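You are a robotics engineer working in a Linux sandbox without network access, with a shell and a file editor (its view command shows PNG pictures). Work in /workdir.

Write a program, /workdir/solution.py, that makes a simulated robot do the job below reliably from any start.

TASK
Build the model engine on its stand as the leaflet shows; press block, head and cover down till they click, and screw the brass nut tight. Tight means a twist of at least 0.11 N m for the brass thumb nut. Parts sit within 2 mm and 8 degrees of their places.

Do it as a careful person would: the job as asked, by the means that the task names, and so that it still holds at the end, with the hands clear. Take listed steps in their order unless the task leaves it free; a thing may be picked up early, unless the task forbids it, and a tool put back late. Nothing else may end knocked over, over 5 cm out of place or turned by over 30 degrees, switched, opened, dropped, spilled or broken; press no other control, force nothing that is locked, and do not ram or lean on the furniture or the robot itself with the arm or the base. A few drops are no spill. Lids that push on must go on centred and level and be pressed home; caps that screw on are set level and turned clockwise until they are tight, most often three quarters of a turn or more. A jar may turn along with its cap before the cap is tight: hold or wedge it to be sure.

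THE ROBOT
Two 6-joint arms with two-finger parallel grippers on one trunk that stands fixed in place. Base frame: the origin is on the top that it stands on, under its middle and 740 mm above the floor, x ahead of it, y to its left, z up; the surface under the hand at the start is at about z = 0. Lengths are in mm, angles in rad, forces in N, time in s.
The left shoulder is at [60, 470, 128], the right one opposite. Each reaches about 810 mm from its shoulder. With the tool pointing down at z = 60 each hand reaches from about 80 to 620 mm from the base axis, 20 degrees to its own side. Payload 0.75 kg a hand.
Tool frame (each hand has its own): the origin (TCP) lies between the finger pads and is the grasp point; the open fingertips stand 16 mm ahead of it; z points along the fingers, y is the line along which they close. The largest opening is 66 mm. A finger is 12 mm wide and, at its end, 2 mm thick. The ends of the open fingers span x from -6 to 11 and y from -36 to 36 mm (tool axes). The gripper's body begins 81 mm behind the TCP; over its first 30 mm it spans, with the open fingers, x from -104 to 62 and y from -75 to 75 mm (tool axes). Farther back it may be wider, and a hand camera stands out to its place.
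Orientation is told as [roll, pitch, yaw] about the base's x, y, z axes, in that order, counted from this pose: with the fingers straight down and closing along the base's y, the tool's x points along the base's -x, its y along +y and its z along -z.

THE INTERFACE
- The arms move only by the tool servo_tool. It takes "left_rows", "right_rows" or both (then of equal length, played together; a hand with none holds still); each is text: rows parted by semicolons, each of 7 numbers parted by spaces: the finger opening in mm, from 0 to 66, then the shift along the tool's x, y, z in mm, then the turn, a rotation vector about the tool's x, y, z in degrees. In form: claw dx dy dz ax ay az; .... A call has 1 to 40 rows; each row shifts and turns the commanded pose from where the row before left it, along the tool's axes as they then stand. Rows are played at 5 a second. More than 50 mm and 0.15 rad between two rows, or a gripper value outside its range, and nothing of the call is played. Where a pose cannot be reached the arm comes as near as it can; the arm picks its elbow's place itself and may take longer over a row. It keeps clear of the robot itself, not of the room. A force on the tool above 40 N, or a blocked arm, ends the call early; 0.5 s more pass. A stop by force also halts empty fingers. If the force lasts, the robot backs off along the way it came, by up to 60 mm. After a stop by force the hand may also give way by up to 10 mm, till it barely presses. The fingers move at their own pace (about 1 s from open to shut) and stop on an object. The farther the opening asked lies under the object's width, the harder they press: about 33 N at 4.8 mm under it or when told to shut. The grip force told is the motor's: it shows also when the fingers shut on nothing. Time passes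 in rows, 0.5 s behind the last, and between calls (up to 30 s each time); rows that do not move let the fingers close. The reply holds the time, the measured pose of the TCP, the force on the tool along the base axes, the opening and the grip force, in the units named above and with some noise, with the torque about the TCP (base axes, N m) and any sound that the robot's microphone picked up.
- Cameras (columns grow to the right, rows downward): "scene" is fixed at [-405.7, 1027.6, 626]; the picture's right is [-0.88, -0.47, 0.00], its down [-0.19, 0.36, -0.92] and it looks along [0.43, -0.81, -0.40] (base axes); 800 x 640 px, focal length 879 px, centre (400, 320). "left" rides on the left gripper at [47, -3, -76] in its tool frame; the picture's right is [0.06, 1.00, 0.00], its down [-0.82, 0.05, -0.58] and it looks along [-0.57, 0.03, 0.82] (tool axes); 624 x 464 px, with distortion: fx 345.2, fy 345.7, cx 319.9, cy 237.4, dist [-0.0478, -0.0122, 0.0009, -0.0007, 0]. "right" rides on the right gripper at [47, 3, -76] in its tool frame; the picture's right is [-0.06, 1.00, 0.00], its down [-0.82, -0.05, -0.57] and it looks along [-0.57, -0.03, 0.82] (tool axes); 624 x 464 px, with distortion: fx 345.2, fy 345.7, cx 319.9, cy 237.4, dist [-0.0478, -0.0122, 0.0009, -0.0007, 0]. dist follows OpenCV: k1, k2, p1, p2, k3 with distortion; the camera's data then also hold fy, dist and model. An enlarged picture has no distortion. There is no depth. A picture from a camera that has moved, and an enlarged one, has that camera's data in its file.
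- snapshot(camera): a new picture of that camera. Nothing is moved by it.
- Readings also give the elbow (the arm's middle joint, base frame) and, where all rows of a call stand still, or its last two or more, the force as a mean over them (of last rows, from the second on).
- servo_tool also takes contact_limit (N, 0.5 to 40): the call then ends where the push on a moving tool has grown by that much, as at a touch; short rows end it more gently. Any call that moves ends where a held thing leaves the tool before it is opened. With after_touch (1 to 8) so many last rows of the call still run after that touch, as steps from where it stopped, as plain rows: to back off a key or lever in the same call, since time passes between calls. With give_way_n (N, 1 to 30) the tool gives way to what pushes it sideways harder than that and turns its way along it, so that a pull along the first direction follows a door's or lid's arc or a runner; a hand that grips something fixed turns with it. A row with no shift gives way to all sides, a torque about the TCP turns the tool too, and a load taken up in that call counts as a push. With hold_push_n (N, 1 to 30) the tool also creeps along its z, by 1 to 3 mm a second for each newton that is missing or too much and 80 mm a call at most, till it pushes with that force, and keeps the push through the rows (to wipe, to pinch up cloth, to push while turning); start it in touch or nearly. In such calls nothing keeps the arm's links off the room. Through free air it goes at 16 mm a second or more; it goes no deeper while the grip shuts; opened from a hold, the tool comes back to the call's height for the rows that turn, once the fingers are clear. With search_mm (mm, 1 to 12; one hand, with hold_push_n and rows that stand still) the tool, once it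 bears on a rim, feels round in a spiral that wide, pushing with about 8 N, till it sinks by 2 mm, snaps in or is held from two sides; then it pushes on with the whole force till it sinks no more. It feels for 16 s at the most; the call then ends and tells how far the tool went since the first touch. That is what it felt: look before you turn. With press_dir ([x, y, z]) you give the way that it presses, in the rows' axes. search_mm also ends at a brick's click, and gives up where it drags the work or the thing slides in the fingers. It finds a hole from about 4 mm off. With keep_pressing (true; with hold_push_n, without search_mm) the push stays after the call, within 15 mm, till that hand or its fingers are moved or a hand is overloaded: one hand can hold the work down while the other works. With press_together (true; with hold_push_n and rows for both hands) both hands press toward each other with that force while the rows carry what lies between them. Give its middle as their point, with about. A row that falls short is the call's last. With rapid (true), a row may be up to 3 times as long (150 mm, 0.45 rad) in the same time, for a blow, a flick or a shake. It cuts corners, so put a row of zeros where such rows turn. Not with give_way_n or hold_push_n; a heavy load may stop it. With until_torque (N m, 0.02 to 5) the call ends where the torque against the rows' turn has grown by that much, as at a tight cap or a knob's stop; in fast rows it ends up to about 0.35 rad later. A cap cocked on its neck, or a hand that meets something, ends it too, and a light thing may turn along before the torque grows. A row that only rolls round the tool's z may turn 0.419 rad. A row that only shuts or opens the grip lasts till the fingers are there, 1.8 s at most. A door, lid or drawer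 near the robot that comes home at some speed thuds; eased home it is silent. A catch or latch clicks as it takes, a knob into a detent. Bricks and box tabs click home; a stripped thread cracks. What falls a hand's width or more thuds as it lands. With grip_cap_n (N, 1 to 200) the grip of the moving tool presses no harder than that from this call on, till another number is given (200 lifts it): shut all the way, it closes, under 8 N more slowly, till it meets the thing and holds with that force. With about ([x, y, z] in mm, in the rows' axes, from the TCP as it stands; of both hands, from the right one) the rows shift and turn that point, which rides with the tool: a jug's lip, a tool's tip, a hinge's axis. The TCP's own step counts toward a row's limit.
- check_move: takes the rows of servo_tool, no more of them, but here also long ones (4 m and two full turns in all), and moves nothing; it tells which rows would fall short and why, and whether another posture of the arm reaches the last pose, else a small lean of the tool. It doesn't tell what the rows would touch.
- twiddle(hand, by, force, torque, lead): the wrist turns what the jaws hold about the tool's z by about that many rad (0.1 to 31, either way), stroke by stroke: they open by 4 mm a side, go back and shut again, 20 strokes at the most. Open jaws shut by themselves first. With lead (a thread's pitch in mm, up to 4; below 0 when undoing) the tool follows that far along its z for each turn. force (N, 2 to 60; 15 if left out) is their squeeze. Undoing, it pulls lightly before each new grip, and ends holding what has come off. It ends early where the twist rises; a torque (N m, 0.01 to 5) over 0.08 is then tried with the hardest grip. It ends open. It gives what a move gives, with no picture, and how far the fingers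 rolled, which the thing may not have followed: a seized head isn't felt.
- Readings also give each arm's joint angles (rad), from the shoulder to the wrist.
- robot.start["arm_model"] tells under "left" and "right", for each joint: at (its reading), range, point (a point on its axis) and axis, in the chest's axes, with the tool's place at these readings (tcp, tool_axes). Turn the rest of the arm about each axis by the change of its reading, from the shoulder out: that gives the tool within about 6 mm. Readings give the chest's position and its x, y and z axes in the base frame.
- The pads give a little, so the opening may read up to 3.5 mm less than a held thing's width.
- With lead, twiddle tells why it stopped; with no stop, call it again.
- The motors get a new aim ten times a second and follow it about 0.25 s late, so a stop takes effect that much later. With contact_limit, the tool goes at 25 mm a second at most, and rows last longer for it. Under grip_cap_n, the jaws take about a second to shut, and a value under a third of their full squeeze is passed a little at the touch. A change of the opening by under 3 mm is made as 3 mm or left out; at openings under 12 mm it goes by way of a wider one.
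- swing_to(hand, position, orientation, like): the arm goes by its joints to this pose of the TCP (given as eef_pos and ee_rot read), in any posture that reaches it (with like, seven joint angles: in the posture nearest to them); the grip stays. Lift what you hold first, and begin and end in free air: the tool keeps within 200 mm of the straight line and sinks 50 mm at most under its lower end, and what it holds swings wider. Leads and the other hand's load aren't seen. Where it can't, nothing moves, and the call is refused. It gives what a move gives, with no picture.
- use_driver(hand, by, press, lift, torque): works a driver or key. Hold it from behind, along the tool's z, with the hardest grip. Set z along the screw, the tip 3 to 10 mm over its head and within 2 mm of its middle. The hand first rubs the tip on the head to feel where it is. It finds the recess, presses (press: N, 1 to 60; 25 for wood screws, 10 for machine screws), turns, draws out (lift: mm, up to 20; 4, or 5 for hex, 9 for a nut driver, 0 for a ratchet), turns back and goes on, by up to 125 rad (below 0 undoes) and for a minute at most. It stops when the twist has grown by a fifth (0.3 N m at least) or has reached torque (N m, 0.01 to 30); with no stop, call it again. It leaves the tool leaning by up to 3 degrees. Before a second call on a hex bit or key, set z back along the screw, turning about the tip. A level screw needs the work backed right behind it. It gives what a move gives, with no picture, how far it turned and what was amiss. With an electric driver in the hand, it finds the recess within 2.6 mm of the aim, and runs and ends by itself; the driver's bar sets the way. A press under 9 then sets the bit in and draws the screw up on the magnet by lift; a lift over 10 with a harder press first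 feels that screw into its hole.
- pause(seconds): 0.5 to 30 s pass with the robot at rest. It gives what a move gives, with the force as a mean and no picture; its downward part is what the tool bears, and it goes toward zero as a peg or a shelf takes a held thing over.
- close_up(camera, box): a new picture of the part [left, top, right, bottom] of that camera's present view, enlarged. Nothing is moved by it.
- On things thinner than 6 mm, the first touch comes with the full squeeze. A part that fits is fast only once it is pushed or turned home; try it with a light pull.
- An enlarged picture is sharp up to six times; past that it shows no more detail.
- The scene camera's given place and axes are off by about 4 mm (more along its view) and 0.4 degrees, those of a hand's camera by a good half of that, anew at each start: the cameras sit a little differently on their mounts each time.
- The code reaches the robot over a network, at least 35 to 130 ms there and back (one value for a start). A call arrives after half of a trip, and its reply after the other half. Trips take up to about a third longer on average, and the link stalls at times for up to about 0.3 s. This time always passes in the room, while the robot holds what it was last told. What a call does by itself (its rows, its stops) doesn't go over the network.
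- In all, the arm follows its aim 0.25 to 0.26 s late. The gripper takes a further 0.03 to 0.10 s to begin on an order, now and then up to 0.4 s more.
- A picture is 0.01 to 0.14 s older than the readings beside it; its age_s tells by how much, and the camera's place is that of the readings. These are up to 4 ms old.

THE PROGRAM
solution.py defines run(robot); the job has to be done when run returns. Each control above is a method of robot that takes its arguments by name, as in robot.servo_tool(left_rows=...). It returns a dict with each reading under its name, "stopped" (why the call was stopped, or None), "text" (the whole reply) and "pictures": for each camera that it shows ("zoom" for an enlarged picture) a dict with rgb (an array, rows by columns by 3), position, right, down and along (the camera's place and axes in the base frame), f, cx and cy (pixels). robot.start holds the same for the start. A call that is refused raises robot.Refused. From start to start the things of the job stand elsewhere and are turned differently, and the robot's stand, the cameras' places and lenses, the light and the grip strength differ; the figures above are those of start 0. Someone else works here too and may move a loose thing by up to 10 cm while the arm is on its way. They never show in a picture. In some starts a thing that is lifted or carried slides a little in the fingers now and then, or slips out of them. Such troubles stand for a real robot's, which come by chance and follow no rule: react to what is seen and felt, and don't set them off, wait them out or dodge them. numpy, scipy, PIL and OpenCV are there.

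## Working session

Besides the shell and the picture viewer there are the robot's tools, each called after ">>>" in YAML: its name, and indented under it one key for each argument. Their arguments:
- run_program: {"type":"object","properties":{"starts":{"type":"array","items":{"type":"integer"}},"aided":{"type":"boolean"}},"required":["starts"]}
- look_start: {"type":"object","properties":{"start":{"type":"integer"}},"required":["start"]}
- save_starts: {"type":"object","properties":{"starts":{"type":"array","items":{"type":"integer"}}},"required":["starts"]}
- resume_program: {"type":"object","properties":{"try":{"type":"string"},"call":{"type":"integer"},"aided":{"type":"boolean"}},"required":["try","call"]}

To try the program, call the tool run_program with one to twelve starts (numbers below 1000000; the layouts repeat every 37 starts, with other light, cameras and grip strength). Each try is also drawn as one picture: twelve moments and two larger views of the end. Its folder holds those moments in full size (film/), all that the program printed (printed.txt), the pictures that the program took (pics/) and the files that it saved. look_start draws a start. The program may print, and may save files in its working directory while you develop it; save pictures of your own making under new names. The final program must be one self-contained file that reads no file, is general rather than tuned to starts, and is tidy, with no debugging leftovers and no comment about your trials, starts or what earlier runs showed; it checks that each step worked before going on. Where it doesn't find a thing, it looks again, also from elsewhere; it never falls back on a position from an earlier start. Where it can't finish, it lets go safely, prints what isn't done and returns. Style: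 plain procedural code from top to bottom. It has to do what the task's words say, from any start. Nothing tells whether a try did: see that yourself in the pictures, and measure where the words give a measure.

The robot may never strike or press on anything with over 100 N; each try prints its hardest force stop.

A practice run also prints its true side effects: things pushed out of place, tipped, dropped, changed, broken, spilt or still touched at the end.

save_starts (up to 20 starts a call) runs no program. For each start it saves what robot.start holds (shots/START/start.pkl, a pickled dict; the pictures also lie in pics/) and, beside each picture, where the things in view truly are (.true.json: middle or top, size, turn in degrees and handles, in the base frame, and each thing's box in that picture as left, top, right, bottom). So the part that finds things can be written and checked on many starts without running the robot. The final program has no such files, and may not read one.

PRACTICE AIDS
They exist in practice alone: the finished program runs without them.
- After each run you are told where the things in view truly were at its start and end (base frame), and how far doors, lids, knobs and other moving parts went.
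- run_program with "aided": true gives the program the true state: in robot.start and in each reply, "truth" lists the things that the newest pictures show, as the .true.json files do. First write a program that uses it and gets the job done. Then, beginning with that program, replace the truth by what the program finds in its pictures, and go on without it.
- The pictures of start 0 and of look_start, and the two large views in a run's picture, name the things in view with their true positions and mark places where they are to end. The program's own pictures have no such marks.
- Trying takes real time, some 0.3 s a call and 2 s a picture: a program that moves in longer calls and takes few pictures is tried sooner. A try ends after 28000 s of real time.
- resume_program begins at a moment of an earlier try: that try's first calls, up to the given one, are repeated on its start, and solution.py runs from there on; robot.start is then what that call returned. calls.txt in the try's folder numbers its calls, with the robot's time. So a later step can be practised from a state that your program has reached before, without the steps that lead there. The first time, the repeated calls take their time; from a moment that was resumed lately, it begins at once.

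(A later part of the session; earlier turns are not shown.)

```bash
cd /workdir; cat src/50_see.py; cat t4.py | head -20; cat mk.sh
```

```text
# ---------------------------------------------------------------------------------------------------------------------
# Looking: colours, and finding the hand's true pose from the mat
# ---------------------------------------------------------------------------------------------------------------------

MAT_COLOUR = np.array([66, 96, 78])
FINGER_EDGES = [((6.53, -0.47, 14.77), (-1.59, -0.43, 14.31)), ((8.5, 2.22, 14.94), (19.32, 17.37, -24.1)),
                ((-1.39, -0.25, 12.69), (-17.6, 3.78, -37.67))]


def mount_camera(arm):
    """Finds how the camera sits on the hand, from the open fingers in its picture."""
    view = arm.eye = make_view(arm.robot.snapshot(camera=arm.hand)["pictures"][arm.hand])
    told = inv(read_pose(arm.reply, arm.hand)) @ view.T
    marks = np.vstack([line(*(np.array(ends) + Y * 33) * (1, s, 1), step=2)[0][1] for ends in FINGER_EDGES for s in SIDES])
    fits = [fit(lambda T: [(moved(view, T), marks)], told @ shift(*guess), spread(1.4, 0.003), -1)
            for guess in itertools.product((-3, 0, 3), (-3, 0, 3), (-4, 0, 4))]
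    view.T = max(fits, key=lambda found: found.support - norm(offset(told, found.T)) ** 2 / 40).T


def moved(record, T):
    return Record(**{**vars(record), "T": T})


def mask_fingers(view, width):
    """Clears view.free where the fingers show. The view is posed in the tool's frame."""
    free = np.ones(view.rgb.shape[:2], np.uint8)
    for s in SIDES:
        corners = np.vstack([finger_corners(width, back) for back in range(0, 81, 10)]) * (1, s, 1)
        outline = cv2.convexHull(project(view, corners).astype(np.int32))
        cv2.fillConvexPoly(free, outline, 0)
        cv2.polylines(free, [outline], True, 0, int(view.focal[0] / 60))
    view.free = free.astype(np.float32)
    return view


def hues(rgb):
    """Each pixel's log ratios of red and of blue to green, and its brightness."""
    logs = np.log(rgb + 2)
    return logs[..., 0] - logs[..., 1], logs[..., 2] - logs[..., 1], rgb.max(-1)


def colour_view(view):
    """Tells each pixel's paint, and where the bare mat shows."""
    red, blue, light = hues(cv2.GaussianBlur(view.rgb, (0, 0), 0.7))
    pale = (abs(red - 0.025) < 0.115) & (abs(blue + 0.03) < 0.13)
    rules = [(PLAIN, view.free < 1),
             (BLUE, (blue > 0.12) & (red < -0.1) & (light > 25)),
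             (RED, (red > 0.8) & (blue > -0.3) & (light > 25)),
             (DARK, (light < 25) | (pale & (light < 65))),
             (GREY, pale),
             (GREEN, (abs(red + 0.37) < 0.16) & (abs(blue + 0.2) < 0.14)),
             (WOOD, (abs(red - 0.17) < 0.09) & (abs(blue + 0.34) < 0.14) & (light > 80)),
             (ORANGE, (red > 0.45) & (blue < -0.3)),
             (YELLOW, (blue < -1.2 - 4 * np.maximum(red - 0.2, 0))),
             (BRASS, (blue < -0.56) & (red > -0.05)),
             (BROWN, (red > 0.14) & (light > 35))]
    view.paints = np.select([where for _, where in rules], [paint for paint, _ in rules], PLAIN).astype(np.uint8)
    view.depth = np.full(view.free.shape, 1500, np.float32)
    brush = np.ones((3 + 2 * int(view.focal[0] / 300),) * 2)
    view.mat = cv2.erode(cv2.morphologyEx(np.float32(view.paints == GREEN), cv2.MORPH_CLOSE, brush), np.ones((3, 3)))


def picture(arm, target=None, radius=None):
    """A view from the hand's camera, enlarged round the target if one is given, with the colours evened out."""
    T = tool_pose(arm) @ arm.eye.T
    if target is None:
        view = make_view(arm.robot.snapshot(camera=arm.hand)["pictures"][arm.hand])
    else:
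        size = np.array(arm.eye.rgb.shape[1::-1])
        half = size * np.clip(radius * arm.eye.focal[0] / norm(target - T[:3, 3]) / size[1], 0.1, 0.48)
        middle = np.clip(project(moved(arm.eye, T), target), half, size - half)
        corners = [int(number) for number in (*middle - half, *middle + half)]
        view = make_view(arm.robot.close_up(camera=arm.hand, box=corners)["pictures"]["zoom"])
    view = moved(mask_fingers(moved(view, arm.eye.T), arm.width), T)
    view.screens = body(arm.other)
    red, blue, light = hues(view.rgb)
    green = (abs(red + 0.38) < 0.16) & (abs(blue + 0.22) < 0.2) & (light > 40) & (view.free > 0)
    if target is None and green.mean() > 0.05:
        arm.gain = MAT_COLOUR / np.median(view.rgb[green], axis=0)
    view.rgb = view.rgb * np.float32(arm.gain)
    colour_view(view)
    return view


def outline_fit(view, doubt):
    """A first, rough pose of the camera, at which the green pixels lie on the mat and the wooden ones off it."""
    green, wood = (cv2.morphologyEx((view.paints == paint) * view.free, cv2.MORPH_OPEN, np.ones((3, 3)))
                   for paint in (GREEN, WOOD))
    if green.mean() < 0.02:
        return view.T, doubt
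    cv2.fillConvexPoly(wood, cv2.convexHull(cv2.findNonZero(green)), 0)
    pixels = DICE.permutation(cv2.findNonZero(green + wood)[:, 0])[:15000]
    sides = (green - wood)[pixels[:, 1], pixels[:, 0]]
    rays, root = sight(view, pixels) @ view.T[:3, :3], np.linalg.cholesky(doubt)

    def outside(motion):
        T = nudge(view.T, root @ motion)
        ways = rays @ T[:3, :3].T
        return (abs(T[:2, 3] + ways[:, :2] * T[2, 3] / np.maximum(-ways[:, 2:], 0.05)) - MAT).max(1)

    motion = np.zeros(6)
    for scale in 30, 4:
        motion = least_squares(lambda m: np.r_[np.arctan(np.maximum(sides * outside(m) + 1, 0) / scale), 2 * m], motion,
                               ftol=1e-4, max_nfev=40).x
    rim = abs(outside(motion)) < 5
    J = np.array([outside(motion + 1e-5 * way) - outside(motion) for way in np.eye(6)])[:, rim] / 1e-5
    return nudge(view.T, root @ motion), root @ inv(np.eye(6) + J @ J.T / max(rim.sum(), 1) / 0.7 ** 2) @ root.T


def locate(arm, *views):
    """Finds the tool's true pose from the mat and the engine in the views, and learns the arm's errors from it."""
    kept = np.ones(len(arm.error))
    kept[DRIFT] = 0.96 * np.exp(-norm(arm.q - arm.last_seen) / 1.5)
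    arm.error, arm.last_seen = arm.error * kept, arm.q
    arm.doubt = arm.doubt * np.outer(kept, kept) + ERROR_DOUBT * (1 - kept ** 2)
    here = tool_pose(arm)
    H = offset(here, tool_pose(arm, error=arm.error + 1e-5 * np.eye(len(kept)))).T / 1e-5
    doubt = H @ arm.doubt @ H.T
    fixed = [thing for thing in arm.things if thing.landmark]
    loose = others(arm.things, *fixed)

    def observe(T):
        return [(moved(view, T), marks_in(moved(view, T), fixed, loose)) for view in views]

    T = here @ arm.eye.T
    lever = np.eye(6)
    lever[:3, 3:] = np.cross(T[:3, 3] - here[:3, 3], np.eye(3))
    H, doubt = lever @ H, lever @ doubt @ lever.T
    lost = np.trace(doubt[3:, 3:]) > 0.012 ** 2
    start, window = outline_fit(moved(views[0], T), doubt) if lost else (T, doubt)
    for widening, starts in (1, 160 if lost else 24), (6, 200):
        found = fit(observe, start, widening * window, -1, starts)
        surprise = offset(T, found.T)
        good = found.support > 30 and found.share > 0.47 and surprise @ inv(doubt) @ surprise < 60
        if good:
            break
    if good and lost:
        cells = [shift(*MAT / (16, 7.5) * cell, 0) @ found.T for cell in itertools.product((-1, 0, 1), repeat=2)]
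        second, found = sorted((fit(observe, cell, doubt / 100, -1, 0) for cell in cells), key=lambda one: one.support)[-2:]
        good = found.support > second.support + 12
    dbg('locate', arm.hand, good, '%.2f %d' % (found.share, found.support), lost, offset(here, found.T @ inv(arm.eye.T)) * MR, '%.1f' % np.sqrt(surprise @ inv(doubt) @ surprise), widening)
    if good:
        gain = arm.doubt @ H.T @ inv(doubt)
        for _ in range(4):
            arm.error = arm.error + gain @ offset(tool_pose(arm) @ arm.eye.T, found.T)
        arm.doubt = arm.doubt - gain @ (doubt - found.doubt) @ gain.T + ERROR_DOUBT * (surprise[3:] @ surprise[3:])
    for view in views:
        view.T = tool_pose(arm) @ arm.eye.T
    if arm.held:
        arm.held.T = tool_pose(arm) @ arm.hold
    return good


def leaning(heading, tilt):
    """The tool's orientation, fingers down but for the tilt and closing level."""
    return rot(np.multiply.outer(heading, Z)) @ rot(np.multiply.outer(tilt, Y)) @ DOWN


def outlooks(arm, targets, reach, lowest, tilts=(-0.5, 1.0)):
    """Postures, drawn at random, from which the camera sees a target from that far."""
    R = leaning(DICE.uniform(-np.pi, np.pi, len(targets)), DICE.uniform(*tilts, len(targets)))
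    T = pose(R, targets - R @ arm.eye.T[:3, 3] - R @ [-0.33, 0, 0.94] * reach)
    q = posture(arm, T)
    q = q[(leeway(arm, q) > 0.05) & (T[:, 2, 3] > lowest)]
    return q[clearance(arm, q) > 25]


def rows_to(arm, q):
    return np.maximum(strides(forward(arm, np.stack([arm.q + 0 * q, q])))[0], abs(q - arm.q).max(-1) / 0.13)


def survey(arms, spots, count, reach):
    """Takes so many views, each from where it adds most to what the others show of the spots."""
    views, seen = [], []
    for arm in np.repeat(arms, count // len(arms)):
        q = outlooks(arm, spots[DICE.integers(len(spots), size=1500)], reach, 0.7 * reach)[:400]
        if not len(q):
            continue
        eyes = tool_pose(arm, q) @ arm.eye.T
        rays = spots - eyes[:, None, :3, 3]
        blank = moved(mask_fingers(arm.eye, arm.claw), np.eye(4))
        worth = sample(blank.free, project(blank, apply(inv(eyes), spots))) * np.minimum(reach / norm(rays, axis=-1), 1) ** 2
        for shown, ways in seen:
            worth *= 1 - shown * (0.6 + 0.4 * np.exp(-(angle(unit(rays), ways) / 0.3) ** 2))
        travel(arm, q[np.argmax(worth.sum(1) / (40 + rows_to(arm, q)))])
        view = picture(arm)
        if locate(arm, view):
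            views.append(view)
            rays = spots - view.T[:3, 3]
            shown = sample(view.free, project(view, spots)) * ~hidden(spots, view.T[:3, 3], arm.things)
            seen.append((shown * np.minimum(1.1 * reach / norm(rays, axis=1), 1) ** 2, unit(rays)))
    return views


exec(open('mock.py').read().split("if __name__")[0])
def setup(things):
    A,_=pickle.loads(A0)
    for a,o in zip(A,A[::-1]):
        a.things,a.other=things,o; a.error*=0; a.bias=DROOP; a.berth=0; a.error[:3]=things[1].T[:3,3]-ROUGH_BASE[:3,3]; a.aim=a.q=np.array([-0.35*np.sign(a.shoulder[1]),-.3,1.75,0,1.55,0])
    return A
if __name__=='__main__':
  things=things_of(5); A=setup(things); c=loose(things,'cleaner')[0]; print(c.T, [mounts(a,a.error)[0][:3,3] for a in A])
  for sp in 6,3.5: print(efforts(A,'cleaner',c.T,sp,others(things,c))[0])
  print(efforts(A,'cleaner',on_engine(things,STEPS[-2][1]),2,others(things,c))[0])
  sheet([top_map(things_of(i),str(i)) for i in (5,11)],2)
cd /workdir; export OMP_NUM_THREADS=1 OPENBLAS_NUM_THREADS=1; python mock.py $1 > v/a.txt 2>&1 & python mock.py $2 > v/b.txt 2>&1; wait; tail -n 12 v/a.txt v/b.txt | cut -c1-250
```

```bash
cd /workdir && cat b.sh && wc -l src/* && cat src/00_base.py src/10_shape.py src/20_parts.py
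```

```text
#!/bin/bash
# b.sh [until kind] [resume run/stateN]
cd /workdir; ./build.sh x_log.py x_try.py; echo "UNTIL='$1'; RESUME='/workdir/runs/$2.pkl'" >> solution.py
   98 src/00_base.py
  131 src/10_shape.py
  143 src/20_parts.py
  138 src/30_vision.py
  308 src/40_arm.py
  194 src/50_see.py
  202 src/60_find.py
  120 src/70_plan.py
  197 src/75_look.py
  296 src/80_hand.py
  141 src/90_job.py
 1968 total
"""Builds the model engine on its stand, in the leaflet's order.

The hand cameras do all the measuring. The mat's grid and the stand tell where a hand truly is; simple models of the
parts, fitted to colours and edges, tell where the parts lie, how they sit in the fingers and whether they are home.
Lengths are in mm and angles in rad. A pose is a 4 x 4 matrix, a small motion six numbers (shift, then turn).
"""
import contextlib
import itertools
from types import SimpleNamespace as Record

import cv2
import numpy as np
from scipy.ndimage import gaussian_filter1d
from scipy.optimize import least_squares
from scipy.spatial.transform import Rotation

# ---------------------------------------------------------------------------------------------------------------------
# Poses
# ---------------------------------------------------------------------------------------------------------------------

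X, Y, Z = np.eye(3)
DOWN = np.diag([-1.0, 1.0, -1.0])
DICE = np.random.default_rng(1)
norm = np.linalg.norm


def unit(v):
    return v / np.maximum(norm(v, axis=-1, keepdims=True), 1e-9)


def rot(v):
    return Rotation.from_rotvec(np.nan_to_num(v).reshape(-1, 3)).as_matrix().reshape(np.shape(v) + (3,))


def rotvec(R):
    return Rotation.from_matrix(R.reshape(-1, 3, 3)).as_rotvec().reshape(R.shape[:-1])


def pose(R=np.eye(3), p=(0, 0, 0)):
    T = np.zeros(np.broadcast_shapes(np.shape(R)[:-2], np.shape(p)[:-1]) + (4, 4))
    T[..., :3, :3], T[..., :3, 3], T[..., 3, 3] = R, p, 1
    return T


def shift(x, y, z):
    return pose(p=(x, y, z))


def turn(v):
    return pose(rot(v))


def inv(T):
    return np.linalg.inv(T)


def apply(T, points):
    return np.asarray(points, float) @ np.swapaxes(T[..., :3, :3], -1, -2) + T[..., None, :3, 3]


def point(T, p):
    return T[..., :3, :3] @ np.asarray(p, float) + T[..., :3, 3]


def nudge(T, motion):
    """The pose shifted, and turned about its own origin, along the outer axes."""
    return pose(rot(motion[..., 3:]) @ T[..., :3, :3], T[..., :3, 3] + motion[..., :3])


def offset(A, B):
    """The motion that nudges A into B."""
    return np.concatenate([(B - A)[..., :3, 3], rotvec(B[..., :3, :3] @ np.swapaxes(A[..., :3, :3], -1, -2))], -1)


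def angle(a, b):
    return np.arccos(np.clip(np.sum(a * b, -1), -1, 1))


def swing(a, b):
    """The least turn that takes direction a to direction b."""
    return rot(unit(np.cross(a, b + [1e-7, 2e-7, 3e-7])) * angle(a, b)[..., None])


def spread(shifts, turns, R=np.eye(3)):
    """The covariance of a motion, from its standard deviations along the axes R."""
    A = np.kron(np.eye(2), R) * np.r_[shifts * np.ones(3), turns * np.ones(3)]
    return A @ A.T


def climb(score, T, doubt, rounds, count):
    """Seeks the best pose by drawing ever closer round the best guesses. score rates many poses at once."""
    for _ in range(rounds):
        motions = DICE.normal(size=(count, 6)) @ np.linalg.cholesky(doubt).T
        best = motions[np.argsort(-score(nudge(T, motions)))[:count // 6]]
        T, doubt = nudge(T, best.mean(0)), 0.3 * doubt + 0.7 * best.T @ best / len(best)
    return T


# ---------------------------------------------------------------------------------------------------------------------
# Shapes: solids (for hiding and for clearance), marks (edges and lines to look for) and skin (painted surface points)
# ---------------------------------------------------------------------------------------------------------------------

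EDGE, DARK_LINE, LIGHT_LINE = range(3)
PLAIN, GREEN, WOOD, BROWN, BLUE, RED, ORANGE, YELLOW, BRASS, GREY, DARK, STEEL = range(12)


def spaced(a, b, step):
    count = max(1, int(norm(np.subtract(b, a)) / step + 0.51))
    return np.linspace(a, b, 2 * count + 1)[1::2]


def line(a, b, look=EDGE, step=4):
    P = spaced(a, b, step)
    return [("marks", np.c_[P, np.tile([*unit(np.subtract(b, a)), look], (len(P), 1))])]


def ring(radius, at, look=EDGE):
    a = spaced(0, 2 * np.pi, min(0.6, 2.5 / radius))
    out = np.c_[np.cos(a), np.sin(a), 0 * a]
    return [("marks", np.c_[apply(at, out * radius), np.cross(Z, out) @ at[:3, :3].T, 0 * a + look])]


def frame(low, high, step=4):
    corners = np.array(list(itertools.product(*zip(low, high))), float)
    pairs = [(a, b) for a, b in itertools.combinations(np.unique(corners, axis=0), 2) if np.sum(a != b) == 1]
    return sum((line(a, b, step=step) for a, b in pairs), [])


def slab(low, high, paint=PLAIN):
    low, high = np.minimum(low, high), np.maximum(low, high)
    size = high - low
    pieces = [("solids", [[*shift(*-(low + high) / 2).ravel(), *size / 2, 0, 0]])]
    for axis, side in itertools.product(range(3), (-1, 1)):
        ticks = [spaced(a, b, max(6, (b - a) / 25)) for a, b in zip(low, high)]
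        ticks[axis] = [high[axis] if side > 0 else low[axis]]
        P = np.array(list(itertools.product(*ticks)))
        facet = [*np.eye(3)[axis] * side, size.prod() / size[axis] / len(P), paint]
        pieces.append(("skin", np.c_[P, np.tile(facet, (len(P), 1))]))
    return pieces


def box(low, high, paint=PLAIN):
    return slab(low, high, paint) + frame(low, high)


def lathe(profile, side=PLAIN, face=None, at=np.eye(4), rims=None):
    """A round solid from its profile of (radius, height) pairs; rims lists the pairs that show as an edge."""
    pieces = []
    closed = [(0, profile[0][1]), *profile, (0, profile[-1][1])]
    for (r0, z0), (r1, z1) in zip(closed, closed[1:]):
        if z1 > z0:
            wide = max(r0, r1)
            place = inv(at @ shift(0, 0, (z0 + z1) / 2))
            pieces.append(("solids", [[*place.ravel(), wide, wide, (z1 - z0) / 2, r0, r1]]))
        slope = unit(np.array([z1 - z0, r0 - r1]))
        levels = spaced((r0, z0), (r1, z1), 3.5)
        for r, z in levels:
            a = spaced(0, 2 * np.pi, min(1, 3.5 / r))
            out = np.c_[np.cos(a), np.sin(a), 0 * a]
            area = 2 * np.pi * r * np.hypot(r1 - r0, z1 - z0) / len(levels) / len(a)
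            paint = side if z1 > z0 or face is None else face
            normals = (out * slope[0] + Z * slope[1]) @ at[:3, :3].T
            pieces.append(("skin", np.c_[apply(at, out * r + Z * z), normals, 0 * a + area, 0 * a + paint]))
    for index in range(len(profile)) if rims is None else rims:
        pieces += ring(profile[index][0], at @ shift(0, 0, profile[index][1]))
    return pieces


def rod(radius, z0, z1, side=PLAIN, face=None, at=np.eye(4), rims=None):
    return lathe([(radius, z0), (radius, z1)], side, face, at, rims)


def within(solids, points):
    """The points in each solid's own frame, as an array of solids by 3 by points."""
    into = solids[:, :16].reshape(-1, 4, 4)
    return into[:, :3, :3] @ np.transpose(points) + into[:, :3, 3:]


def pierce(solids, start, end, grow):
    """For each solid and each line from start to end, the share of the line that lies before it: 1 for a miss."""
    half = np.maximum(solids[:, 16:19, None] + grow, 1e-3)
    r0, r1 = solids[:, 19:20], solids[:, 20:21]
    p = within(solids, start)
    d = within(solids, end) - p + 1e-9
    middle, reach = -p / d, half / abs(d)
    near, far = np.maximum((middle - reach).max(1), 0), np.minimum((middle + reach).min(1), 1)
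    met = r0 + r1 == 0
    if not met.all():
        closest = -np.sum(p[:, :2] * d[:, :2], 1) / np.sum(d[:, :2] ** 2, 1)
        for t in near, np.clip(closest, near, far), far:
            x, y, z = np.moveaxis(p + t[:, None] * d, 1, 0)
            met = met | (x * x + y * y < ((r0 + r1) / 2 + (r1 - r0) / 2 * z / half[:, 2] + grow) ** 2)
    return np.where(met & (near < far), near, 1)


def distance(solids, points):
    """How far each point is outside the solids."""
    p = within(solids, points)
    beyond = abs(p) - solids[:, 16:19, None]
    turned = solids[:, 19] > 0
    beyond[turned, 0] = norm(p[turned, :2], axis=1) - solids[turned, 16:17]
    beyond[turned, 1] = -np.inf
    return (norm(np.maximum(beyond, 0), axis=1) + np.minimum(beyond.max(1), 0)).min(0)


def shape(*groups):
    solids, marks, skin = (np.vstack([rows for name, rows in sum(groups, []) if name == key] + [np.zeros((0, width))])
                           for key, width in (("solids", 21), ("marks", 7), ("skin", 8)))
    skin = DICE.permutation(skin[distance(solids, skin[:, :3] + 2.1 * skin[:, 3:6]) > 0])
    middle = (skin[:, :3].min(0) + skin[:, :3].max(0)) / 2
    return Record(solids=solids, marks=marks, skin=skin, middle=middle, half=np.ptp(skin[:, :3], axis=0) / 2,
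                  radius=norm(skin[:, :3] - middle, axis=1).max() + 3)


def contours(solids, eye):
    """Marks along the lines where round solids curve out of the eye's sight."""
    rows = [np.zeros((0, 7))]
    for solid in solids[(solids[:, 19] > 0) & (solids[:, 18] > 0.9)]:
        into, half, r0, r1 = solid[:16].reshape(4, 4), *solid[18:]
        e = point(into, eye)
        cosine = ((r0 + r1) / 2 + (r1 - r0) / 2 * e[2] / half) / max(np.hypot(e[0], e[1]), 1e-6)
        if abs(cosine) < 0.95:
            for a in np.arctan2(e[1], e[0]) + np.arccos(cosine) * np.array([-1, 1]):
                out = np.array([np.cos(a), np.sin(a), 0])
                ends = (np.array([out * r0 - Z * half, out * r1 + Z * half]) - into[:3, 3]) @ into[:3, :3]
                rows.append(line(*ends, step=2.5)[0][1])
    return np.vstack(rows)


# ---------------------------------------------------------------------------------------------------------------------
# The kit. The world's frame is the mat's: origin in the middle of its top, x to the robot's right, y away from it.
# Round parts have their axis along their own z.
# ---------------------------------------------------------------------------------------------------------------------

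MAT = np.array([318.0, 148.0])
TABLE = -10.0
BORES = (-42, -14, 14, 42)
SIDES = (-1, 1)
CORNERS = list(itertools.product(SIDES, SIDES))
RACKS = dict(piston=[(x, -108, 27) for x in (-285, -237, -189, -141)], boot=[(x, -118, 13) for x in (135, 177, 219, 261)])
SUMP = shift(0, -72, 58)


def dowels(z):
    return sum((lathe([(2.5, z), (2.5, z + 5), (0.7, z + 9)], STEEL, at=shift(s * 61, -19, 0)) for s in SIDES), [])


def mat_shape():
    pitch = MAT / (16, 7.5)
    grid = [line((x, -118, 0), (x, 138, 0), LIGHT_LINE, 9.9) for x in np.arange(-15, 16) * pitch[0]]
    grid += [line((-298 if y > -118 else -100, y, 0), (298, y, 0), LIGHT_LINE, 9.9) for y in np.arange(-6.5, 7) * pitch[1]]
    racks = [box((-303, -122, 0), (-123, -94, 27), WOOD), box((119.5, -131, 0), (277, -105, 13), WOOD)]
    racks += [ring(radius, shift(*p)) for kind, radius in (("piston", 6.4), ("boot", 4.5)) for p in RACKS[kind]]
    cradles = [(x, -35, 5.5, 13, 19, 29) for x in (-279, -157)]
    cradles += [(x, y, 3.5, 10, 11, 19) for x in (150, 260) for y in (-62, -12)]
    for x, y, gap, wide, bed, top in cradles:
        racks += [slab((x - 4, y - gap, 0), (x + 4, y + gap, bed), WOOD)]
        racks += [slab((x - 4, y + s * gap, 0), (x + 4, y + s * wide, top), WOOD) for s in SIDES]
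    return shape(frame((*-MAT, 0), (*MAT, 0), 5), *grid, *racks)


def plinth_shape():
    return shape(slab((-95, -48, -58), (95, 78, -41.3)), frame((-95, -48, -41.3), (95, 78, -41.3)))


def sump_shape():
    ends = [box((s * 56, t * 6.7, -18), (s * 66, t * 27, 0)) for s, t in CORNERS]
    walls = [box((-56, s * 21, -18), (56, s * 27, 0)) for s in SIDES]
    return shape(slab((-66, -28, -41), (66, 28, -18)), rod(3.5, -41, 74, at=shift(0, 58, 0)), *ends, *walls, dowels(0))


def crank_shape():
    webs = [rod(13.6, x + s * 7.5 - 2.25, x + s * 7.5 + 2.25, DARK) for x in BORES for s in SIDES]
    return shape(rod(22.7, -76, -68, DARK), lathe([(12.9, 67.3), (10.9, 72), (12.9, 76)], DARK, rims=(0, 2)),
                 rod(5, -68, -52, STEEL, rims=()), rod(5, 52, 67.3, STEEL, rims=()), *webs)


def cam_shape():
    lobes = [rod(4.85, -2, 2, DARK, at=turn(Z * np.pi * quarter / 2) @ shift(1.2, 0, z + s * 3.5))
             for z, quarter in zip(BORES, (0, 3, 1, 2)) for s in SIDES]
    collars = [rod(6.05, s * 49.5 - 1.5, s * 49.5 + 1.5, STEEL) for s in SIDES]
    return shape(rod(3.55, -58.8, 68, STEEL), rod(10.9, 68, 76, BRASS), *lobes, *collars)


def block_shape():
    bores = [ring(12.4, shift(x, 0, 66)) for x in BORES]
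    plugs = [rod(5.7, 27, 27.8, BRASS, at=shift(x, 0, 42) @ turn(X * np.pi / 2), rims=(1,)) for x in BORES]
    _, *outside = box((-66, -27, 0), (66, 27, 66), BLUE)
    inside = [slab((-66, a, 0), (66, b, top))[0] for a, b, top in ((-27, -12.4, 66), (-27, 27, 64.5), (12.4, 27, 66))]
    return shape(outside, inside, frame((-56, -21, 0), (56, 21, 0)), *bores, *plugs, dowels(66))


def head_shape():
    tappets = [rod(3.1, 24, 26, BRASS, at=shift(x + s * 5, t * 14, 0), rims=(1,)) for x in BORES for s, t in CORNERS]
    forks = [slab((s * 52, t * 14 + u * 3.4, 24), (s * 58, t * 14 + u * 9, 39), STEEL) for s, t in CORNERS for u in SIDES]
    stud = shift(0, 58, 0)
    return shape(box((-66, -27, 0), (66, 27, 24), STEEL), slab((-21, 27, 6), (21, 44, 20), STEEL),
                 slab((-13, 45, 8), (13, 71, 28), BRASS), rod(14, 28, 30, STEEL, GREY, stud, rims=(1,)),
                 rod(2.4, 30, 57, STEEL, at=stud, rims=()), *tappets, *forks)


def cover_shape():
    holes = [ring(4.3, shift(x, 0, 28)) for x in BORES]
    stripes = [line((-60, s * y + t * 0.6, 28.6), (60, s * y + t * 0.6, 28.6), step=12)
               for s, t in CORNERS for y in (13, 17, 21)]
    notches = [frame((66, s * 9.5, 0), (66, s * 18.5, 18), 2) for s in SIDES]
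    return shape(box((-66, -27, 0), (66, 27, 28), RED), *holes, *stripes, *notches)


def piston_shape():
    return shape(lathe([(10, 1), (11.6, 3), (11.6, 22.2), (10.9, 23)], STEEL, rims=(0, 3)),
                 lathe([(2, -23), (5.4, -20), (5.4, -17.5), (3.3, -14.5), (3.3, 1)], STEEL, rims=(0, 1)),
                 *[ring(11.6, shift(0, 0, z), DARK_LINE) for z in (15, 17.5, 20)])


def boot_shape():
    return shape(lathe([(7, -2.4), (7, 10.9), (5.5, 13)], YELLOW),
                 lathe([(2.2, -12.8), (4, -10.3), (4, -2.4)], GREY, rims=(0, 2)))


def cleaner_shape():
    return shape(rod(25, -7, -5, STEEL, GREY), rod(24, -5, 5, ORANGE, rims=()), rod(25, 5, 7, STEEL, GREY),
                 *[ring(3, shift(0, 0, s * 7)) for s in SIDES])


def nut_shape():
    return shape(lathe([(12.4, -2.5), (13, -1.8), (13, 5.7), (12.4, 6.5)], BRASS, rims=(1, 3)),
                 rod(6, -6.5, -2.5, BRASS, rims=(0,)), *[ring(2.8, shift(0, 0, s * 6.5)) for s in SIDES])


def room_shape():
    """The table, the board under the mat, and the space behind the leaflet that the arms stay out of."""
    return shape(slab((-900, -600, -60), (900, 600, TABLE)), slab((*-MAT - 2, TABLE), (*MAT + 2, 0)),
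                 slab((-900, 380, TABLE), (900, 600, 900)), slab((-900, 170, 520), (900, 600, 900)))


def robot_shape():
    """The arms' feet and the camera mast, in the robot's base frame."""
    feet = [lathe([(112, 0), (112, 22), (66, 22), (66, 85), (50, 85), (50, 160)], DARK, at=shift(60, s * 470, 0), rims=())
            for s in SIDES]
    heels = [slab((-140, s * 415, 0), (0, s * 525, 60)) for s in SIDES]
    return shape(*feet, *heels, lathe([(52, 0), (52, 70), (38, 70), (38, 120)], rims=()),
                 rod(25, 0, 700, at=shift(0, 0, 100) @ turn(-0.3 * Y), rims=()))


def leaflet_shape():
    """The sheet, leaning back on its wedge."""
    corners = [(-210, 0, 4.5), (210, 0, 4.5), (210, 140, 266), (-210, 140, 266)]
    wedge = [slab((-210, 0.53 * z, z), (210, 193, z + 12)) for z in range(0, 264, 12)]
    return shape(*wedge, *[line(corners[k - 1], corners[k], step=8) for k in range(4)])


def finger_corners(width, back):
    """The corners of one finger's cross-section, so far back from its tip."""
    return np.array([(2.5 + s * (4.4 + 0.3 * back), width / 2 + y, 15.3 - back)
                     for s in SIDES for y in (0.085 * back - 0.4, min(2.2 + 0.4 * back, 27))])


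def finger_shape():
    return shape(*[slab(finger_corners(0, back)[0], finger_corners(0, back)[3] + 5 * Z) for back in range(5, 90, 5)])


def palm_shape():
    return shape(slab((-28, -75, -104), (35, 75, -73)), slab((-108, -28, -130), (62, 28, -77)), rod(42, -240, -100))


SHAPES = dict(room=room_shape(), robot=robot_shape(), leaflet=leaflet_shape(), mat=mat_shape(), plinth=plinth_shape(),
              sump=sump_shape(), crank=crank_shape(), block=block_shape(), piston=piston_shape(), head=head_shape(), cam=cam_shape(),
              cover=cover_shape(), boot=boot_shape(), cleaner=cleaner_shape(), nut=nut_shape(), finger=finger_shape(),
              palm=palm_shape(), forearm=shape(rod(45, 0, 300)))
```

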